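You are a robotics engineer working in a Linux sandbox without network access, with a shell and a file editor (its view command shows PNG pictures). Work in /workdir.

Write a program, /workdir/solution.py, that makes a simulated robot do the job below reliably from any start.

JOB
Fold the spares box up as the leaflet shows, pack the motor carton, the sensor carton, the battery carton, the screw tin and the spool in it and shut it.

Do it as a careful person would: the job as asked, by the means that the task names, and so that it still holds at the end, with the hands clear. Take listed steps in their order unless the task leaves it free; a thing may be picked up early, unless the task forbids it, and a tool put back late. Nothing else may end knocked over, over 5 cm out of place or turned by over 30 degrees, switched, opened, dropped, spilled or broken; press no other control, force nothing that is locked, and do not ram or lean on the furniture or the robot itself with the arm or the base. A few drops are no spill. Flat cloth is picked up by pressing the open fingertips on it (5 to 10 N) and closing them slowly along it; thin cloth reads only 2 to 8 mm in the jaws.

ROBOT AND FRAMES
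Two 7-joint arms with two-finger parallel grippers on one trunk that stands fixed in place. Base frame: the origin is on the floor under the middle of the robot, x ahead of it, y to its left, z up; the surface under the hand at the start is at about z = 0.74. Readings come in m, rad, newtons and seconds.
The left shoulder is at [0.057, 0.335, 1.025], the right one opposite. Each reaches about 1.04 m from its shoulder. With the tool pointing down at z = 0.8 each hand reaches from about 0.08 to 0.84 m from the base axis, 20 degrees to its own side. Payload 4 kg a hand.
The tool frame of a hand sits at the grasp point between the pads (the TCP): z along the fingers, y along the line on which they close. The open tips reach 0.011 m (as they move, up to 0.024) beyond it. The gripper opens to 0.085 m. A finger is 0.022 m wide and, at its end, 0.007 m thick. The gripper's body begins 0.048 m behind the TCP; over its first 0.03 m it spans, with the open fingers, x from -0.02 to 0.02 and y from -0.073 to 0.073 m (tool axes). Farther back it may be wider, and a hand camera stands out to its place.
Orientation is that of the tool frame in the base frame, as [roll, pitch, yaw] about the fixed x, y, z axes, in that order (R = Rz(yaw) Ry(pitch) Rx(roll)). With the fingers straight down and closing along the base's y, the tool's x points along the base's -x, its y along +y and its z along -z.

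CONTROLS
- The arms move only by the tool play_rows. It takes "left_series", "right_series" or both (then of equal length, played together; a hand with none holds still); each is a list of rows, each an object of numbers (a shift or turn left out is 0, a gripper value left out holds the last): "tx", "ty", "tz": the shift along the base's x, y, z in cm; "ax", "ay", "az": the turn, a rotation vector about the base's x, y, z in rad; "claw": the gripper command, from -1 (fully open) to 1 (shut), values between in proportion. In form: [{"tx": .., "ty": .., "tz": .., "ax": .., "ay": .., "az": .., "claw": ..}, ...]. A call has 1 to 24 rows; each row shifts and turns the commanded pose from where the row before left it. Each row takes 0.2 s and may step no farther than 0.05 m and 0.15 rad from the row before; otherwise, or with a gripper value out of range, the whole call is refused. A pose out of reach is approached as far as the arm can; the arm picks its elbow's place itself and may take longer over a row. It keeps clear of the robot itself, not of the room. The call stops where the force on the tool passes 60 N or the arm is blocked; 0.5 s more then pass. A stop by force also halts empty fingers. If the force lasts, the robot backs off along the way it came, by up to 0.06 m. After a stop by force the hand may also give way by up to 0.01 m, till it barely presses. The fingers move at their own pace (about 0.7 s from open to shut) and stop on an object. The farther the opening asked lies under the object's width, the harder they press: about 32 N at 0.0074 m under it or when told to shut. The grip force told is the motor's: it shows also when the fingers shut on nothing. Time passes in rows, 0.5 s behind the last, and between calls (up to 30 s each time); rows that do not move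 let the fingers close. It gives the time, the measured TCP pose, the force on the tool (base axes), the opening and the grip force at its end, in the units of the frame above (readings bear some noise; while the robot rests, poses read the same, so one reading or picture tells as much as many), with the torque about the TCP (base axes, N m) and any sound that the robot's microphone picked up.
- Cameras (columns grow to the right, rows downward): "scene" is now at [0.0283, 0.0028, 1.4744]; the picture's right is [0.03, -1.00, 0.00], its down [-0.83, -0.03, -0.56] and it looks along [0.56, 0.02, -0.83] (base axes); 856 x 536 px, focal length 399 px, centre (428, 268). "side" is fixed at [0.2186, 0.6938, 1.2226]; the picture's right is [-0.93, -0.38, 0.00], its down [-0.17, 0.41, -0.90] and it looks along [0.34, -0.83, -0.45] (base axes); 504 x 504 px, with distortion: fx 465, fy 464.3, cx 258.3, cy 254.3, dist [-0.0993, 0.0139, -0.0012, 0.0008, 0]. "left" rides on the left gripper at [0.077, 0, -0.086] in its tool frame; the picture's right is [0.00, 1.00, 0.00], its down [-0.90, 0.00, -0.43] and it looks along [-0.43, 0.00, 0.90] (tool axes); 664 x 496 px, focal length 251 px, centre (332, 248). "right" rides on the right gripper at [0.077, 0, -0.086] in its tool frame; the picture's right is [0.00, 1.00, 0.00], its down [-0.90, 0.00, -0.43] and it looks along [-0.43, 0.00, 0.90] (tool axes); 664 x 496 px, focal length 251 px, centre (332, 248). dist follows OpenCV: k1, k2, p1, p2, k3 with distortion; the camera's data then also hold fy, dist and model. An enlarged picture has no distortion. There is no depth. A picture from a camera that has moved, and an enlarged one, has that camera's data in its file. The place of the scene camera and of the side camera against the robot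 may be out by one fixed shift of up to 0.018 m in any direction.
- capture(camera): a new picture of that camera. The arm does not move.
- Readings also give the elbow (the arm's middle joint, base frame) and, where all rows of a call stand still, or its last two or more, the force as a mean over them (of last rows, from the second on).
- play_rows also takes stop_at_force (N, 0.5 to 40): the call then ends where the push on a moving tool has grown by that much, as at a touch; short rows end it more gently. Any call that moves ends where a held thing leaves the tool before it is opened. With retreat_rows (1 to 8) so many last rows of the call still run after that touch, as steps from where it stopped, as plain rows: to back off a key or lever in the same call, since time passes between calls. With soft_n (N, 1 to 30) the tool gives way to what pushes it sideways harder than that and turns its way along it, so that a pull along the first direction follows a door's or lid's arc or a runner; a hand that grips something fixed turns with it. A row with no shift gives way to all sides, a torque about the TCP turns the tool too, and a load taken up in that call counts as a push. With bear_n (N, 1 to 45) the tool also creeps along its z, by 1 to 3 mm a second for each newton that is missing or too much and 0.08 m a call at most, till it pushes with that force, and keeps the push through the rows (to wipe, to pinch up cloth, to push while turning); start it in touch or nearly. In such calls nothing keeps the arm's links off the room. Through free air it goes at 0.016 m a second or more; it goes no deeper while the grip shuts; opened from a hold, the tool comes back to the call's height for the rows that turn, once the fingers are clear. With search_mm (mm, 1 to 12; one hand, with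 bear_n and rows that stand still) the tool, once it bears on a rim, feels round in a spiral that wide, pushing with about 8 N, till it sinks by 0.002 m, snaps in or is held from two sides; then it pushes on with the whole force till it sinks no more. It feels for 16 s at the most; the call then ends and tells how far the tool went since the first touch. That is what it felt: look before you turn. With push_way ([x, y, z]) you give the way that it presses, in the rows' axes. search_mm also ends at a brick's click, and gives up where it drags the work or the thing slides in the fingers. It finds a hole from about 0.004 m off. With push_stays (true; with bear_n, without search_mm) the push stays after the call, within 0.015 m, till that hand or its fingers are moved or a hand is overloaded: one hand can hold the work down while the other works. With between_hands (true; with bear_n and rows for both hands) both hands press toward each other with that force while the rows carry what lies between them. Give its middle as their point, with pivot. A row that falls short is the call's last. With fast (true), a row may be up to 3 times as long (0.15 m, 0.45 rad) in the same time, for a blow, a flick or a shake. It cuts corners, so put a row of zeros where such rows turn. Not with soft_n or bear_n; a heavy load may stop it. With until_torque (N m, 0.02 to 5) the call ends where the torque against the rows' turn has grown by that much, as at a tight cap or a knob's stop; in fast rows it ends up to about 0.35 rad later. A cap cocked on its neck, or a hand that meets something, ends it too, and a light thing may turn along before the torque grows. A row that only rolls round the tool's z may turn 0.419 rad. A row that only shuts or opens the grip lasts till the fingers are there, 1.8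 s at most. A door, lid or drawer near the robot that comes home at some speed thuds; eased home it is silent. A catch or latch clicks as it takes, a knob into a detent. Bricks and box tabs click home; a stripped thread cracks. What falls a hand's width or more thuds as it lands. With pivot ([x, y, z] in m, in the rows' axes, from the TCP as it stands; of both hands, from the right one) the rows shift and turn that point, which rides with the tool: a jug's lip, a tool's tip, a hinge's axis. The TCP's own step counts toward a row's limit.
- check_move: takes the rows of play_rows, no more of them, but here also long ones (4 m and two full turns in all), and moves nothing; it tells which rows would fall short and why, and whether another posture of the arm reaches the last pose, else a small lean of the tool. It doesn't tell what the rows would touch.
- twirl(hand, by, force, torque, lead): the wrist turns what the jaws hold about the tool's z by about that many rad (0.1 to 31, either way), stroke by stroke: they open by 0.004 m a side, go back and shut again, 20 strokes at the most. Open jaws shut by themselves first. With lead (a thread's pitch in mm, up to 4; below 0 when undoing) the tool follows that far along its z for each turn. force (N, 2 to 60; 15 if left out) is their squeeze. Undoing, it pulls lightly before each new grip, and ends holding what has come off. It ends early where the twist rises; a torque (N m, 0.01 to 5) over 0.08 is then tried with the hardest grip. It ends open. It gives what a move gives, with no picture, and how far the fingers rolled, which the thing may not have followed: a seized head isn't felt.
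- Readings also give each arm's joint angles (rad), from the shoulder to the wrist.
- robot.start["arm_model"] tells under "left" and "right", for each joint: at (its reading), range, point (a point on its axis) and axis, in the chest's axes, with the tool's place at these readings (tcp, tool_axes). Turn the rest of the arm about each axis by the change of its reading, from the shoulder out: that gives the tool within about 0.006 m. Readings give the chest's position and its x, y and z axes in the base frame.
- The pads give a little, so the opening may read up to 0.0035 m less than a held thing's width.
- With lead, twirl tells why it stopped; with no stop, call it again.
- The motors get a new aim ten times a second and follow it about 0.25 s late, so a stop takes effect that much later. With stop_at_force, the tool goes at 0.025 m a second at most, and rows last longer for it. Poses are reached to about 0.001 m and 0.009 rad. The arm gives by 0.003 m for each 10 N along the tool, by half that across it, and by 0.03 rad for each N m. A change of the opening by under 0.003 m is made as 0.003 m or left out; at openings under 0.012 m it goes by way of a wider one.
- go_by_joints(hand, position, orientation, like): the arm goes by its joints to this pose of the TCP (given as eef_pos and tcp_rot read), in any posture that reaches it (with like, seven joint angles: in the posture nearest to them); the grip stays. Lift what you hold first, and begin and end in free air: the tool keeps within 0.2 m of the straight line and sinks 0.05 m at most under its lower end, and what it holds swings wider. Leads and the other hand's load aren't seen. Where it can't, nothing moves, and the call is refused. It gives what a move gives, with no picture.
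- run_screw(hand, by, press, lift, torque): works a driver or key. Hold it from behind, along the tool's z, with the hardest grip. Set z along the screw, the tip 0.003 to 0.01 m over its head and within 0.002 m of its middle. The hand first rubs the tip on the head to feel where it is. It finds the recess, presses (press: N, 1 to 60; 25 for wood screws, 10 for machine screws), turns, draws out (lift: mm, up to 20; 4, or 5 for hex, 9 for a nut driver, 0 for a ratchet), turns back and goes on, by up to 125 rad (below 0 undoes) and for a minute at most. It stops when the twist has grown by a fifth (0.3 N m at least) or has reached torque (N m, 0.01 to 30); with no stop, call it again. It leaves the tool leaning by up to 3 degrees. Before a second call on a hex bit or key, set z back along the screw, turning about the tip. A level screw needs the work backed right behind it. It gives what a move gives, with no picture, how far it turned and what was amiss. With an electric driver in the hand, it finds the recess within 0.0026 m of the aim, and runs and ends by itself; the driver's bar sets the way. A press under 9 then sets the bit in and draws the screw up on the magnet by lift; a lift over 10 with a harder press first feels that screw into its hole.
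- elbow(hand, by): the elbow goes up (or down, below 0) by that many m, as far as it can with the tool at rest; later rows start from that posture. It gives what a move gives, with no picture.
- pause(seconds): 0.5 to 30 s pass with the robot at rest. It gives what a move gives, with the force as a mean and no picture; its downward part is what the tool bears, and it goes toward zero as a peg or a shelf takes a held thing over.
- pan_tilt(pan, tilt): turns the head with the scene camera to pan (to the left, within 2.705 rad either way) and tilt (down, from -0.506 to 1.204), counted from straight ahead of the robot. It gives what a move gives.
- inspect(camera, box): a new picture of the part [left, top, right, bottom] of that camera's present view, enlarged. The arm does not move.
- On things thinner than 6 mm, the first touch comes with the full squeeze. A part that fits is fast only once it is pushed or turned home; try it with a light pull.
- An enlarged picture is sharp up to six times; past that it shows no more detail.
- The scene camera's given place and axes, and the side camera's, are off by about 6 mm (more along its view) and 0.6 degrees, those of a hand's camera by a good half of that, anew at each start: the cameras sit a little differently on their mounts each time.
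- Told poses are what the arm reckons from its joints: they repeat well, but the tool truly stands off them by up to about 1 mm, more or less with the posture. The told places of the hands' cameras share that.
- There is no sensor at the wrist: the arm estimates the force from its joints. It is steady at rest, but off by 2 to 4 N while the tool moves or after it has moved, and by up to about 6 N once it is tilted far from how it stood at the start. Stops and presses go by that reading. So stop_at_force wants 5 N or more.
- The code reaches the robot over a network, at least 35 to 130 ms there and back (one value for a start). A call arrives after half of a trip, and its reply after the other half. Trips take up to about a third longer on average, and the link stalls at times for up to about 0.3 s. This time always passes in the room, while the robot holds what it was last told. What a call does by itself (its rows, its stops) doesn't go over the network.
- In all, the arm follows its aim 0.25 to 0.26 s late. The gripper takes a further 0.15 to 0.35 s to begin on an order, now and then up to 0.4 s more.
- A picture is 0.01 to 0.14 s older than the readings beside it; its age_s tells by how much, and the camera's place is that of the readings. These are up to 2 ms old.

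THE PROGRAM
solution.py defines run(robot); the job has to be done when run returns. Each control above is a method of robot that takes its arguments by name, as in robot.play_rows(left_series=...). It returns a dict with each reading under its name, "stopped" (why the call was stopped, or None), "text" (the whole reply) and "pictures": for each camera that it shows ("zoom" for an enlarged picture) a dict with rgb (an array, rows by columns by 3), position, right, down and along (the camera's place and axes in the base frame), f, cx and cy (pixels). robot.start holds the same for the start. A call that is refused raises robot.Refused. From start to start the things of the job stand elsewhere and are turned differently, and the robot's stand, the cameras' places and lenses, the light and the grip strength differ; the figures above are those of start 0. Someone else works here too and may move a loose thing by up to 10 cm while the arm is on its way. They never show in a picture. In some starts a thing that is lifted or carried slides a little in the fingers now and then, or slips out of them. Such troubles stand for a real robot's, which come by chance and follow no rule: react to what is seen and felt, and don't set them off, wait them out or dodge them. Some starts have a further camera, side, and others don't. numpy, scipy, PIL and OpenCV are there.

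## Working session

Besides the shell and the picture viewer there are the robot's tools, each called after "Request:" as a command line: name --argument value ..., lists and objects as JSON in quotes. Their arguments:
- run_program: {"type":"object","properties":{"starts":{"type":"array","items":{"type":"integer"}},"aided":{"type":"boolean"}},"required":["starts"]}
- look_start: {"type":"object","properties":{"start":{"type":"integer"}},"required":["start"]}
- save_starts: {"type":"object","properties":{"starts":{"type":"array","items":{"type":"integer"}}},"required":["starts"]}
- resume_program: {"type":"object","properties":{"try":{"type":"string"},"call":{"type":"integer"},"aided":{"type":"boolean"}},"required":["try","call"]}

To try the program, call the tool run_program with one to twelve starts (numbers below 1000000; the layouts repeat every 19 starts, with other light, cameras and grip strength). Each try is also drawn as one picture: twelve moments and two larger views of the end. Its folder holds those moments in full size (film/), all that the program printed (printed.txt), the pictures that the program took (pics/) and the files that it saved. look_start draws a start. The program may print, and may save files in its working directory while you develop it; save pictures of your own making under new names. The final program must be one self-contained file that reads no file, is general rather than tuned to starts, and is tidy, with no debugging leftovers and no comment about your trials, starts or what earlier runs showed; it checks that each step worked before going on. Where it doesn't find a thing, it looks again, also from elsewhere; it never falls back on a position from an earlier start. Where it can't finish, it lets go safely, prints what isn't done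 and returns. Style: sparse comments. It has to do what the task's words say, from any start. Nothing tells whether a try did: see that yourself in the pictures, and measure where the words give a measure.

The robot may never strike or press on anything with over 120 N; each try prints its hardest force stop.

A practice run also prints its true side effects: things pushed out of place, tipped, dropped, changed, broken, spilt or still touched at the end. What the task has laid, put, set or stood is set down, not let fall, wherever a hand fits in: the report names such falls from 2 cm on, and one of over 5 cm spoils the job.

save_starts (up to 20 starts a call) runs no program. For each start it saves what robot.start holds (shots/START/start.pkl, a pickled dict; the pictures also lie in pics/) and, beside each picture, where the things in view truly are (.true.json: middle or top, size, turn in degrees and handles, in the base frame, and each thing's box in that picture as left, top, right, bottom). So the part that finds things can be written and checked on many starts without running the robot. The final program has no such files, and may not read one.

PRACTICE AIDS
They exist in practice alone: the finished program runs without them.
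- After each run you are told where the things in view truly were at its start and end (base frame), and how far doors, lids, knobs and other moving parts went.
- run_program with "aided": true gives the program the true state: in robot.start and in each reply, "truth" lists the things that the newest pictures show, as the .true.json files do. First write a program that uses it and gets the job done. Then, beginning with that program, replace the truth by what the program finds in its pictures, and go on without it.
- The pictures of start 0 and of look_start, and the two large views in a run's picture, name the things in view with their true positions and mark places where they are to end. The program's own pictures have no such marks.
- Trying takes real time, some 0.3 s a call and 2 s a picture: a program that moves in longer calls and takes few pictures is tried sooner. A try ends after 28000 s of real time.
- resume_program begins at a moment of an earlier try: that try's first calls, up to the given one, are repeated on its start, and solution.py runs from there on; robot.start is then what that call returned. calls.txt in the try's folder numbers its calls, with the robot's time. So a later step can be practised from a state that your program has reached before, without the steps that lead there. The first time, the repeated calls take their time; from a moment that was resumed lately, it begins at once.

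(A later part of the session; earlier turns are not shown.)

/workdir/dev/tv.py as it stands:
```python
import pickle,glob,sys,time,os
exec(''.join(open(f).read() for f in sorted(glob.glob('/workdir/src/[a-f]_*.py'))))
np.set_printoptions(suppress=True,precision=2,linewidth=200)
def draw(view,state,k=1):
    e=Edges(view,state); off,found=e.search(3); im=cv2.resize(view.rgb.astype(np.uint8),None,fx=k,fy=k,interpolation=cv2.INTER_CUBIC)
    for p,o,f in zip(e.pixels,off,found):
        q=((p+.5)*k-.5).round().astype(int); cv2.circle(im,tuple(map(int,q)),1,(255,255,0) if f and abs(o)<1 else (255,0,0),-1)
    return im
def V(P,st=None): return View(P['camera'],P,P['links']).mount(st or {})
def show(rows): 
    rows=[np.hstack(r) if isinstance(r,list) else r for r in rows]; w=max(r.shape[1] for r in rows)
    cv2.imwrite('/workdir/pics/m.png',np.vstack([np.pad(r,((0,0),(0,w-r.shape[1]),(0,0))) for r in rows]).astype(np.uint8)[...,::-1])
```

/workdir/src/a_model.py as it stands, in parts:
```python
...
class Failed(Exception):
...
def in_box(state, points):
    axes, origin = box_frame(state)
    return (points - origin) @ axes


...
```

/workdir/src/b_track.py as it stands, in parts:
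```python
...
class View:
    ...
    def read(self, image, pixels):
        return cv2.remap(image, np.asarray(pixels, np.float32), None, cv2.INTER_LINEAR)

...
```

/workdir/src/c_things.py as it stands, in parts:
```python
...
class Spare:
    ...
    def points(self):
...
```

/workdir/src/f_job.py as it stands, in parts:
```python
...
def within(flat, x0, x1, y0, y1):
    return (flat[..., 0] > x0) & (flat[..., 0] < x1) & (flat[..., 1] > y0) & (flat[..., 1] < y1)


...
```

```bash
cd /workdir && cat src/f_job.py
```

```text
# ---------------------------------------------------------------- the job

def on_face(angle, along, off=CARD):
    """Outward distance from the crease, and height, of a point on the outer face of a panel raised by that angle."""
    return along * cos(angle) + off * sin(angle), CARD + along * sin(angle) - off * cos(angle)


def between(start, goal, share):
    return {**start, **{k: start[k] + share * (goal[k] - start[k]) for k in POSE}}


def within(flat, x0, x1, y0, y1):
    return (flat[..., 0] > x0) & (flat[..., 0] < x1) & (flat[..., 1] > y0) & (flat[..., 1] < y1)


class Job(Cell):

    # ---- making room

    def in_the_way(self, goal, points):
        """Which points lie where the blank slides to its goal, or where the fingers work there."""
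        flat = in_box(goal, points)
        needed = within(flat, -185, 0, -62, -8) | within(flat, -172, 0, 185, 245) | within(flat, -45, 45, -265, 360)
        for share in np.linspace(0, 1, 7):
            needed |= blank_distance(between(self.state, goal, share), points) < (8 if share else 2)
        return needed

    def working_pose(self):
        yaw = self.state['yaw'] - wrap(self.state['yaw'], 180)
        taken, options = GRID[self.table.taken][::3], []
        for shift in range(-80, 121, 10):
            goal = {**self.state, 'x': max(self.table.edge + 170, 425), 'y': (60 + shift) * self.F.side, 'yaw': yaw}
            flat = in_box(goal, taken)
            crowded = within(flat, -165, 165, -200, 330) | within(flat, -65, 65, -310, 400)
            seams = (goal['y'] - self.table.seams) * self.F.side
            on_seam = ((abs(seams + 180) < 22) | (abs(seams - 310) < 20)).any()
            moves = sum(self.in_the_way(goal, s.points()).any() for s in self.spares)
            options.append((abs(shift) + 5 * crowded.sum() + 60 * on_seam + 25 * moves, goal))
        return min(options, key=lambda o: o[0])[1]

    def set_aside(self, spare):
        blocked = self.table.taken | ~self.table.top | self.in_the_way(self.goal, GRID)
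        blocked |= silhouette(self.overview, [s.points() for s in self.spares if s is not spare])
        room = np.minimum(free_distance(blocked), 60)
        room -= 10 * (abs(GRID[0, :, 1, None] - self.table.seams) < 35).any(1)
        grasp = self.pick(spare)
        span = norm((GRID - grasp.hand.shoulder)[..., :2])
        score = room - norm(GRID - spare.place) / 40 - 100 * (abs(span - 500) > 190)
        self.put(spare, grasp, GRID[np.unravel_index(score.argmax(), score.shape)], grasp.swing)
        self.park(grasp.hand)

    def drag(self, goal):
        spots = {self.F: (0, -15, 4), self.L: (0, 200, 4)}
        for hand, spot in spots.items():
            self.feel(hand, hand.pose(self.world(spot), lean(Y * hand.side, 10), 0, 0))
        self.arms.move({hand: [hand.aim] * 5 for hand in spots}, bear_n=12, push_way=[0, 0, -1])
        starts = {hand: hand.aim for hand in spots}
        origin, ways = self.world(0 * Z), {hand: [] for hand in spots}
        count = int(max(norm(box_frame(goal)[1] - origin) / 6, abs(goal['yaw'] - self.state['yaw']))) + 2
        for share in np.linspace(0, 1, count):
            state = between(self.state, goal, share)
            twist = turn(Z * (state['yaw'] - self.state['yaw']))
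            for hand, start in starts.items():
                tips = box_frame(state)[1] + twist @ (start.place + reach(0) * start.axes[:, 2] - origin)
                ways[hand].append(Pose(tips - reach(0) * start.axes[:, 2], start.axes, 0))
        for hand, way in ways.items():
            way.append(way[-1]._replace(place=way[-1].place + 6 * unit(way[-1].place - way[0].place)))
        self.arms.move(ways, bear_n=12, push_way=[0, 0, -1])
        self.arms.move({hand: [hand.shifted(30 * Z)] for hand in spots})
        self.state = between(self.state, goal, .6)

    def make_room(self):
        """Slides the box square in front of the robot, and sets aside the spares that lie too near."""
        loose = [s for s in self.spares if not s.packed]
        self.track()
        self.find(loose)
        self.goal = self.goal or self.working_pose()
        for attempt in range(8):
            slack = 1 + attempt / 6 if attempt else 2
            placed = all(abs(self.state[k] - self.goal[k]) < limit * slack for k, limit in zip(POSE, (5, 10, 2)))
            if placed and attempt:
                self.park()
            for spare in loose if placed or not attempt else ():
                if self.in_the_way(self.state if placed else self.goal, spare.points()).any():
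                    self.set_aside(spare)
            if placed:
                return
            self.drag(between(self.state, self.goal, 1.4 if attempt else 1.2))
            self.track()
        raise Failed('the box does not slide into place')

    # ---- folding

    def hold(self, hand, spot, force, preload=0 * X, angle=30):
        """Presses the box to the table, and braces against the other hand's push."""
        z = lean(Y if hand is self.L else -Y, angle)
        if abs(spot[0]) > 65:
            self.travel(hand, self.pose(hand, (.8 * spot[0], spot[1], 30), z, 0, 0))
        self.feel(hand, self.pose(hand, (*spot[:2], 5), z, 0, 0))
        hand.bear(force, box_frame(self.state)[0] @ preload)
        self.track(held=True)

    def nose(self, hand, root, out, swing):
        """Poses of the open hand that put its outer pad's end at a distance out from the root and at a height."""
        return lambda s, h, angle=3: self.pose(hand, root + out * s + Z * h, lean(out, angle), swing, OPEN, out)

    def lift_edge(self, hand, nose, length, push):
        """The pad's friction lifts the edge of a panel that lies flat on the table."""
        table = self.feel(hand, nose(length + 8, 0))
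        way = [nose(length - 1 - push * k, table - 1) for k in (0, .5, 1)]
        way += [nose((length - push + 1) * cos(a) - 2, table + 1 + (length - 7) * sin(a))
                for a in (5, 12, 20, 28, 36, 44, 52)]
        hand.go(way)
        self.arms.wait(2)
        hand.go([nose(length + 12, length - 10)])

    def crease(self, name, along, length, fold, wanted):
        """Bends a panel well past the angle at which it is to rest, for the card springs back."""
        panel = PANELS[name]
        out, on_floor = panel.outward, panel.parent == 'floor'
        hand, holder = (self.F, self.L) if on_floor else (self.L, self.F)
        nose = self.nose(hand, (panel.hinge + along) * [1, 1, 0], out, 0 if name == 'flap' else 270)
        self.make_room()
        self.hold(holder, (0, 45) if on_floor else (0, 145), 36, 6 * out)
        if self.state[name] < 14:
            self.lift_edge(hand, nose, length, 14 if on_floor else 11)
            self.state[name] = 20
            self.track({name: range(0, 40, 4)}, held=True)
        else:
            self.travel(hand, nose(length + 12, length))
        start, radius = max(self.state[name], 18), .7 * length
        way = [nose(length * cos(a), max(4, length * sin(a) + CARD + radius - length))
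               for a in np.linspace(min(start, 80), 85, 7)]
        arc = [nose(*on_face(a, radius)) for a in np.linspace(95, fold, 8)]
        hand.go([nose(length + 12, max(4, length * sin(start) - 12))] + way + arc, 12)
        self.arms.wait(10)
        hand.go(arc[::-2] + [nose(length - 5, radius), nose(length, 100)], 15)
        holder.rise(20)
        self.park()
        self.state[name] = .55 * fold
        self.track({name: range(0, 112, 4)})
        if self.state[name] < wanted[0]:
            raise Failed(f'the {name} rests at {self.state[name]:.0f} degrees')

    def fold_ear(self, name):
        """The half-open fingers push the ear round and then slide over it and its wall."""
        hand, holder = (self.F, self.L) if name.startswith('front') else (self.L, self.F)
        out, along, near = X * SIGNS[name[-1]], PANELS[name].outward, name[-1] == '+'
        self.make_room()
        self.hold(holder, 79 * out - 16 * along, 20, angle=12)

        def fork(a, b, width=32):
            z = unit(lean(-X, 5 * near) - along * np.interp(b, (65, 102), (.45, 0)))
            return self.pose(hand, out * a + along * b + 12 * Z, z, 270, width, -out)

        self.lower(hand, fork(122 + 8 * near, 108, 14), 15)
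        hand.go([fork(*p) for p in ((106, 108, 14), (95, 108, 24), (77, 102), (69, 88), (68, 65), (68, 45))], 10)
        self.arms.wait(8)
        hand.go([fork(68, 70), fork(70, 100)], 10)
        hand.rise(80)
        holder.rise(20)
        self.park()
        self.state[name] = 88
        self.track({name: range(-20, 112, 4)})
        if self.state[name] < 70:
            raise Failed(f'the {name} rests at {self.state[name]:.0f} degrees')

    def raise_front(self):
        hand = self.F
        nose = self.nose(hand, -END * Y, -Y, 0)
        self.make_room()
        self.hold(self.L, (0, 30), 36, -6 * Y)
        self.lift_edge(hand, self.nose(hand, -(END + WALL + 3) * Y, -Y, 0), TOP + INNER - 3, 13)
        self.state['top'] = 18
        self.track({'top': range(0, 60, 4)}, held=True)
        way = [nose(113, 40, 45)] + [nose(s, h, 45) for s, h in ((113, 7), (73, 7), (61, 8), (51, 9), (43, 11))]
        way += [nose(*on_face(a, 40), b) for a, b in ((25, 42), (40, 36), (55, 30), (70, 25), (85, 22), (95, 20))]
        hand.go(way[:2])
        hand.go(way[2:], 7)
        self.arms.wait(6)
        hand.go([nose(18, 40, 20), nose(38, 35, 20), nose(58, 40, 20), nose(75, 130, 25)], 15)
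        self.state['front'] = 52
        self.track({'front': range(0, 72, 4), 'top': range(0, 100, 5)}, held=True)
        if self.state['front'] < 35:
            raise Failed('the front wall did not rise')

    def lock_front(self):
        """One hand rolls the inner wall over and holds it; the other presses the wall's top till the tabs click."""
        hand, other, self.arms.clicks = self.F, self.L, 0

        def fork(s, h, width, angle):
            return self.pose(hand, (35, -s, h), lean(-Y, angle), 0, width, Y)

        self.travel(hand, fork(152, 68, 60, 25))
        hand.go([fork(*k) for k in ((115, 74, 60, 25), (90, 81, 60, 25), (66, 80, 60, 25), (48, 69, 60, 25),
                                    (40, 51, 58, 25))], 7)
        for k in ((41, 41, 45, 22), (48, 29, 34, 17), (56, 22, 24, 10), (62, 19, 16, 4), (68, 17, 9, 0)):
            hand.go([fork(*k)] * 2, 7)
        loose, tight = fork(56.5, 16, 22, 0), fork(73.2, 16, 0, 0)
        hand.go([tight] * 2)
        self.arms.wait(2)
        hand.go([loose] * 3)
        self.state.update(front=90, top=50, inner=110)
        other.rise(70)
        other.travel(self.pose(other, (-58, -72, 75), lean((-1, 2, 0), 33), 270, 0), 90)
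        other.touch(28)
        other.bear(34, 4 * box_frame(self.state)[0][:, 1])
        self.arms.wait(4)
        for force in (34, 38, 40, 40, 41):
            hand.go([tight] * 3)
            other.bear(6)
            other.bear(force)
            if self.arms.clicks < 2:
                hand.go([fork(66, 16, 15, 0)] * 3)
                self.arms.wait(3)
            if self.arms.clicks >= 2:
                break
        other.rise(50)
        hand.go([fork(60, 16, 26, 0)] * 3 + [fork(60, 80, 26, 0)])
        self.state.update({n: 89.3 for n in CREASES if n.startswith(('side', 'front'))}, top=89, inner=90)
        self.park(swing=0)
        self.track({'front': range(40, 96, 5)})
        if self.state['front'] < 82 or self.arms.clicks < 2:
            raise Failed('the front wall did not lock')

    def raise_back(self):
        """A pull at a wing breaks the back wall's crease, and a push from under the lid sets it."""
        hand = self.L
        self.make_room()
        self.hold(self.F, (25, 25), 30, angle=24)
        slope = np.tan(np.radians(self.state['wing-'] - 90))

        def pinch(back, lid, width, away=0):
            twist = turn(X * (back + lid))
            z = twist @ unit(lean(Y, 30) + cos(30) * slope * -X)
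            s, h = on_face(back, WALL, 0)
            tips = np.array([0, END + s, h]) + twist @ [11 * slope - LID_SIDE, 90, 11] - z * away
            return self.pose(hand, tips, z, 270, 0)._replace(width=width)

        self.travel(hand, pinch(0, 0, 30, 70))
        hand.go([pinch(0, 0, 30)])
        hand.set_width(0)
        if hand.measured().width < .5:
            raise Failed('the wing is not in the fingers')
        hand.go([pinch(back, lid, 0) for back, lid in ((10, 0), (20, -2), (35, -4), (50, -6), (62, -8))], 8)
        self.arms.wait(7)
        hand.go([pinch(back, lid, 0) for back, lid in ((50, -4), (40, -2), (33, 0))], 10)
        hand.set_width(30)
        hand.go([pinch(33, 0, 30, 70)])
        self.state['back'] = 23
        self.track({'back': range(0, 50, 3)}, held=True)
        nose = self.nose(hand, END * Y, Y, 0)
        self.travel(hand, nose(208, 120, 45))
        hand.go([nose(203, 22, 45), nose(175, 22, 45)])
        hand.go([nose(*on_face(a, r), b) for a, r, b in ((14, 170, 45), (25, 168, 45), (40, 166, 45), (55, 164, 42),
                                                         (70, 160, 38), (85, 155, 33), (95, 150, 30))], 15)
        self.arms.wait(10)
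        hand.go([nose(*on_face(a, r), b) for a, r, b in ((80, 158, 35), (65, 164, 40), (50, 168, 45), (42, 172, 45),
                                                         (40, 215, 45))], 20)
        self.state['back'] = 42
        self.F.rise(20)
        hand.rise(100)
        self.park(swing=0)
        self.track({'back': range(0, 70, 3), 'wing-': range(84, 110, 4)})
        if self.state['back'] < 30:
            raise Failed('the back wall did not rise')

    # ---- packing and shutting

    def pack(self, spare):
        self.track()
        grasp = self.pick(spare)
        hand, place = grasp.hand, self.world(spare.slot)
        swing = wrap(hand.swing_toward(box_frame(self.state)[0][:, 0]))
        self.put(spare, grasp, place, swing)
        self.park(hand)
        if abs(in_box(self.state, spare.points())[:, :2]).max(0).tolist() > [82, 62] and 0:
            raise Failed(f'the {spare.name} is not in its place')

    def shut(self):
        F, L = self.F, self.L
        self.track()

        def stop(y, h, angle):
            z = lean(-Y, angle)
            return self.pose(F, np.array([0, y, h]) - 11 * np.cross(X, z), z, 270, OPEN)

        def fork(s, h, angle, width):
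            z = lean(Y, angle)
            return self.pose(L, np.array([0, s, h]) + 3.5 * np.cross(X, z), z, 0, width, -Y)

        def pushing(angle, along, off=4.5):
            s, h = on_face(angle, along, off)
            return fork(END + s, h, 55, 0)

        def on_lid(angle, along, width=OPEN):
            s, h = on_face(90 + angle, along, 4.5)
            return fork(END + s, WALL + h, min(55, np.degrees(np.arccos((2 - s) / 88.5))), width)

        self.travel(F, stop(-90, 38, 35))
        F.go([stop(-78.5, 38, 35)], 7)
        if self.state['lid'] < 20:
            self.travel(L, pushing(35, 215, 20))
            L.go([pushing(35, 170, 15)])
            L.go([pushing(*k) for k in ((50, 168), (62, 163), (75, 155), (85, 145), (95, 135))], 15)
            L.go([on_lid(15, 80, w) for w in np.linspace(0, OPEN, 12)], 15)
            L.go([on_lid(*k) for k in ((28, 75), (40, 72), (50, 72))], 6)
        else:
            self.travel(L, on_lid(50, 72)._replace(place=on_lid(50, 72).place + 110 * box_frame(self.state)[0][:, 1]))
            L.go([on_lid(50, 72)], 8)
        self.state.update(back=85, lid=50)
        L.go([on_lid(60, 74), on_lid(72, 76)], 6)
        F.go([stop(-100, 40, 30), stop(-110, 84, 25)], 15)
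        F.go([stop(y, h, 22) for y, h in ((-90, 84), (-78, 77), (-67, 72), (-56, 70))], 4)
        self.arms.move({L: [on_lid(76, 77), on_lid(80, 79)], F: [stop(-57, 67, 22), stop(-60, 66, 22)]}, 2.5)
        F.go([stop(-75, 68, 22), stop(-100, 68, 25)], 10)
        jammed = L.go([on_lid(85, 81), on_lid(90, 82), on_lid(92, 82)], 3, stop_at_force=14)['stopped']
        self.arms.wait(1 if jammed else 10)
        L.go([L.shifted(box_frame(self.state)[0] @ [0, 3, 10])], 4)
        L.rise(70)
        self.state.update(back=88, lid=92, flap=88)
        self.park(swing=0)
        self.arms.wait(5)
        self.track({'back': range(40, 96, 5), 'lid': range(30, 96, 5)})
        if self.state['back'] + self.state['lid'] < 174:
            raise Failed('the lid did not stay shut')

    def steps(self):
        yield 'find the blank and the spares', self.survey
        yield 'make room', self.make_room
        for s in '-+':
            yield 'fold a side wall', lambda: self.crease('side' + s, -35 * Y, WALL, 154, (76, 95))
        for name in ('front ear-', 'front ear+', 'back ear-', 'back ear+'):
            yield 'fold an ear', lambda: self.fold_ear(name)
        yield 'raise the front wall', self.raise_front
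        yield 'lock the front wall', self.lock_front
        yield 'fold the flap', lambda: self.crease('flap', 20 * X, FLAP, 105, (48, 70))
        for s in '+-':
            yield 'fold a wing', lambda: self.crease('wing' + s, 222 * Y, WING, 172, (92, 110))
        yield 'raise the back wall', self.raise_back
        for spare in self.spares:
            yield f'pack the {spare.name}', lambda: self.pack(spare)
        yield 'shut the lid', self.shut
```

```bash
cd /workdir && cat dev/dbg.py build.py; cat dev/tt.py dev/ts.py dev/mont.py; ls runs | tail -20; ls shots
```

```text
import pickle, time, base64, zlib, traceback
np.set_printoptions(suppress=True, precision=1, linewidth=200)
NAMES={'front wall':'front','wall top':'top','inner wall':'inner','back wall':'back','lid':'lid','lid flap':'flap'}
for a,s in(('right','+'),('left','-')): NAMES.update({a+' side':'side'+s,a+' front ear':'front ear'+s,a+' back ear':'back ear'+s,a+' lid wing':'wing'+s})
def short(n): return ''.join(w[:2 if ' ' not in n else 1] for w in n.rstrip('+-').split())+(n[-1] if n[-1] in '+-' else '')
class Spy:
    def __init__(s,robot,n=0): s.r=robot; s.start=robot.start; s.Refused=robot.Refused; s.n=n; s.truth={}; s.fresh=set(); s.take(robot.start); s.verbose=False; s.J=None
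    def take(s,r):
        if r.get('truth'): s.fresh={t['name'] for t in r['truth']}; s.truth.update({t['name']:t for t in r['truth']})
    def __getattr__(s,k):
        f=getattr(s.r,k)
        def g(**kw):
            ser=[q for q in kw if q.endswith('_series')]
            if s.verbose and SPLIT and ser and len(kw)==len(ser) and len(kw[ser[0]])>SPLIT and max(abs(r.get(c,0)) for r in kw[ser[0]] for c in('tx','ty','tz'))<2.01 and max(abs(r.get('tz',0))+abs(r.get('ty',0)) for r in kw[ser[0]])>0 and s.J.arms.slow:
                text=''
                for i in range(0,len(kw[ser[0]]),SPLIT):
                    r=g(**{q:kw[q][i:i+SPLIT] for q in ser}); text+=r['text']+'\n'
                    if r['stopped'] or 'short by' in r['text']: break
                return {**r,'text':text,'stopped':r['stopped'] and re.sub(r'row (\d+)',lambda m:'row %d'%(int(m[1])+i),r['stopped'])}
            r=f(**kw); s.n+=1; s.take(r)
            extra=[l for l in r['text'].split('\n') if l.startswith(('heard','stopped')) and 'stop_at_force' not in kw or 'short by' in l or 'leant' in l or 'left the' in l]
            if extra: print('  !!',s.n,[e[:170] for e in extra])
            if s.verbose and k in('play_rows','pause'):
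                J=s.J; J.arms.reply=r; A=box_frame(J.state)[0]; T=s.true()
                print('   .',s.n,*['%s %s w%.0f %s'%(H,in_box(J.state,h.tips()).round().astype(int),h.measured().width,(h.reading('force')@A).round().astype(int)) for H,h in(('F',J.F),('L',J.L))],' '.join('%s=%.0f'%(short(n),T[n]) for n in s.verbose if n in T),'box %.0f %.0f'%tuple(in_box(J.state,np.array([T['x'],T['y'],0]))[:2]) if 'x' in T else '')
                if SNAP and k=='play_rows':
                    cam=SNAP if SNAP in s.start['pictures'] else 'scene'; v=J.overview if cam=='scene' else View(cam,s.start['pictures'][cam]) if cam in s.start['pictures'] else None
                    px=v.project(J.world([0,0,30])[None])[0]; q=v.f*190/norm(J.world([0,0,30])-v.place)
                    z=s.r.inspect(camera=cam,box=[int(px[0]-q),int(px[1]-q*.63),int(px[0]+q),int(px[1]+q*.63)]); s.n+=1; s.take(z); cv2.imwrite('v%04d.png'%(s.n-1),z['pictures']['zoom']['rgb'][...,::-1])
            return r
        return g
    def true(s,fresh=False):
        T={}
        if 'spares box' not in s.truth: return T
        b=s.truth['spares box']; mir=cos(b['yaw'])>0
        T=dict(x=b['centre'][0]*1000,y=b['centre'][1]*1000,yaw=b['yaw'])
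        for n,t in s.truth.items():
            if n[11:] in NAMES and 'now' in t and (n in s.fresh or not fresh):
                k=NAMES[n[11:]]
                if mir and k[-1] in '+-': k=k[:-1]+'+-'[k[-1]=='+']
                T[k]=t['now']
        return T
def pack_view(v): return dict(camera=v.camera,links=v.links,rgb=v.rgb.astype(np.uint8),position=(v.told_place+TABLE)/1000,right=v.told_axes[:,0],down=v.told_axes[:,1],along=v.told_axes[:,2],f=v.f,cx=v.centre[0]+.5,cy=v.centre[1]+.5)
_move=Arms.move
def move(self,ways,step=40,**o): self.slow=step<30; return _move(self,ways,step,**o)
Arms.move=move
class Dev(Job):
    def zoom(self,*a,**k): self.last_view=super().zoom(*a,**k); return self.last_view
    def track(self,unsure=(),*a,**k):
        before=dict(self.state)
        try: super().track(unsure,*a,**k)
        finally:
            T=self.robot.true(); Fr=self.robot.true(True); s=self.state
            print(' track',self.robot.n,'%.0f %.0f %.1f'%(s['x'],s['y'],s['yaw']),'err %.1f %.1f %.1f'%(s['x']-T['x'],s['y']-T['y'],wrap(s['yaw']-T['yaw'])) if T else '','agree %.2f'%agreement([self.last_view],s),' '.join('%s=%.0f(%s%.0f)'%(short(n),s[n],'' if n in Fr else '~',T.get(n,-99)) for n in dict(unsure)))
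            if SAVE: pickle.dump(dict(view=pack_view(self.last_view),before=before,after=s,unsure=dict(unsure),truth=T,fresh=Fr),open('t%04d.pkl'%self.robot.n,'wb'))
    def spot(self,spare,view,middle,span,least):
        score,place,yaw=spare.match(view,middle,span); t=self.robot.truth.get(spare.name)
        if score<.8 or span<100 or not t or norm((place-np.array(t['centre'])*1000)[:2])>3 or norm(place-middle)>3: print(' spot',self.robot.n,spare.name,view.camera,'%.2f'%score,place,'%.0f'%yaw,*(['err',(place-np.array(t['centre'])*1000)[:2],'%.0f'%(0 if spare.round else wrap(yaw-t['yaw'],180))] if t else []))
        if SAVE and score<.6: pickle.dump(dict(view=pack_view(view),state=self.state,name=spare.name,middle=middle,span=span,truth=t),open('s%04d.pkl'%self.robot.n,'wb'))
        return super().spot(spare,view,middle,span,least)
    def dump(self,i):
        d=dict(i=i,n=self.robot.n,state=self.state,table=self.table.__dict__,tried=dict(self.tried),F=self.F.name,overview={**pack_view(self.overview),'rgb':None},spares=[(s.place,s.yaw,s.packed) for s in self.spares],aims=[tuple(h.aim) for h in self.arms.hands],truth=self.robot.truth,extra={k:v for k,v in self.__dict__.items() if k in('goal',)})
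        pickle.dump(d,open('state%02d.pkl'%i,'wb'))
    def load(self,d):
        self.state=d['state']; self.table=Table.__new__(Table); self.table.__dict__=d['table']; self.tried=Counter(d['tried']); self.__dict__.update(d['extra'])
        self.F,self.L=self.arms.hands if d['F']=='left' else self.arms.hands[::-1]
        self.overview=View('scene',{**d['overview'],'rgb':np.zeros((536,856,3))}).mount(self.state); self.robot.n=d['n']; self.robot.truth={**d['truth'],**self.robot.truth}
        for s,k in zip(self.spares,d['spares']): s.place,s.yaw,s.packed=k
        for h,a in zip(self.arms.hands,d['aims']): h.aim=h.aim._replace(width=a[2])
def run(robot):
    robot=Spy(robot); J=robot.J=Dev(robot); first=0; failed=False
    if RESUME: d=pickle.loads(zlib.decompress(base64.b64decode(RESUME))); J.load(d); first=d['i']
    for i,(name,step) in enumerate(J.steps()):
        if i<first: continue
        if i>LAST: break
        if i: J.dump(i)
        print('STEP',i,name,'call',robot.n)
        robot.verbose=VERBOSE.get(i,False)
        if not attempt(J,name,step): failed=True; break
    else: i+=1
    if J.table and not failed: J.dump(i)
    print('END',i,'call',robot.n,' '.join('%s=%.0f'%(short(n),v) for n,v in robot.true().items()))
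def attempt(J,name,step):
    for k in range(TRIES):
        try: step(); return True
        except Failed as e:
            print('FAILED',J.robot.n,name,e)
            if k<TRIES-1: J.recover()
import sys,glob,pickle,base64,zlib
o=dict(resume='',last='99',verbose='{}',tries='1',save='1',final='0',extra='',split='0',snap=''); o.update(a.split('=',1) for a in sys.argv[1:])
src=''.join(open(f).read() for f in sorted(glob.glob('/workdir/src/[a-f]_*.py')))
if o['final']=='1': src+=open('/workdir/src/g_run.py').read()
else:
    blob=''
    if o['resume']:
        run,i=o['resume'].split(':'); raw=open(f'/workdir/runs/{run}/state{int(i):02d}.pkl','rb').read(); blob=base64.b64encode(zlib.compress(raw)).decode(); print('resume',run,'call',pickle.loads(raw)['n'])
    src+=f"RESUME={blob!r}\nLAST={o['last']}\nVERBOSE={o['verbose']}\nTRIES={o['tries']}\nSAVE={o['save']}\nSPLIT={o['split']}\nSNAP={o['snap']!r}\n"+open('/workdir/dev/dbg.py').read()+(open(o['extra']).read() if o['extra'] else '')
open('/workdir/solution.py','w').write(src); compile(src,'solution.py','exec')
exec(open('/workdir/dev/tv.py').read())
ims=[]
for f in sys.argv[2:]:
    d=pickle.load(open(f'/workdir/runs/{sys.argv[1]}/t{int(f):04d}.pkl','rb')); v=V(d['view'],d['after'])
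    ims.append(draw(v,d['after'])); print(f,{k:(round(d['after'][k],1),round(d['truth'].get(k,-99),1)) for k in [*POSE,*CREASES]})
show([ims[i:i+2] for i in range(0,len(ims),2)])
exec(open('/workdir/dev/tv.py').read())
rows=[]
for f in sys.argv[1:]:
    d=pickle.load(open(f'/workdir/runs/{f}.pkl','rb')); v=V(d['view'],d['state']); sp={s.name:s for s in make_spares()}[d['name']]
    half=int(min(d['span'],40))+40; steps=np.arange(-half,half+1); mid=d['middle']
    rgb=v.read(v.rgb,v.project(grid(steps,steps,0)[:,:,0]+mid+sp.height*Z)); a,b=sp.features(rgb)
    print(f,d['name'],sp.match(v,mid,d['span']),d['truth'] and d['truth']['centre'])
    r=lambda im:cv2.resize(im if im.ndim==3 else np.repeat(im[...,None],3,2)*255.,(400,400),interpolation=cv2.INTER_NEAREST)
    rows.append([cv2.resize(v.rgb,(536,400)),r(rgb),r(a),r(b)])
show(rows)
import sys,glob
from PIL import Image,ImageDraw
def mont(files,out,w=640,cols=3):
    ims=[Image.open(f).convert('RGB') for f in files]
    ims=[i.resize((w,int(i.height*w/i.width))) for i in ims]; h=max(i.height for i in ims)
    W=Image.new('RGB',(w*min(cols,len(ims)),h*((len(ims)+cols-1)//cols)))
    for k,(i,f) in enumerate(zip(ims,files)):
        ImageDraw.Draw(i).text((4,2),f.split('/')[-1][:-4],fill='red',font_size=18); W.paste(i,((k%cols)*w,(k//cols)*h))
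    W.save(out)
if __name__=='__main__':
    mont(sys.argv[3:],'/workdir/pics/m.png',int(sys.argv[1]),int(sys.argv[2]))
037_start7
037_start8
037_start9
038_start0
038_start1
039_start1
040_start0
040_start6
041_start6
042_start6
043_start6
044_start6
045_start6
046_start6
047_start6
048_start6
049_start6
050_start6
051_start6
052_start6
0
1
10
11
12
13
14
15
16
17
18
2
3
4
5
6
7
8
9
```

```bash
cd /workdir && python3 - <<'E'
import re
p='src/f_job.py'; s=open(p).read()
s=s.replace("""        if abs(in_box(self.state, spare.points())[:, :2]).max(0).tolist() > [82, 62] and 0:
            raise Failed(f'the {spare.name} is not in its place')
""","""        spare.packed = within(in_box(self.state, spare.points()), -86, 86, -68, 74).all()
        if not spare.packed:
            raise Failed(f'the {spare.name} is not in its place')
""")
open(p,'w').write(s)
E
python3 build.py
```

```text
(no output)
```

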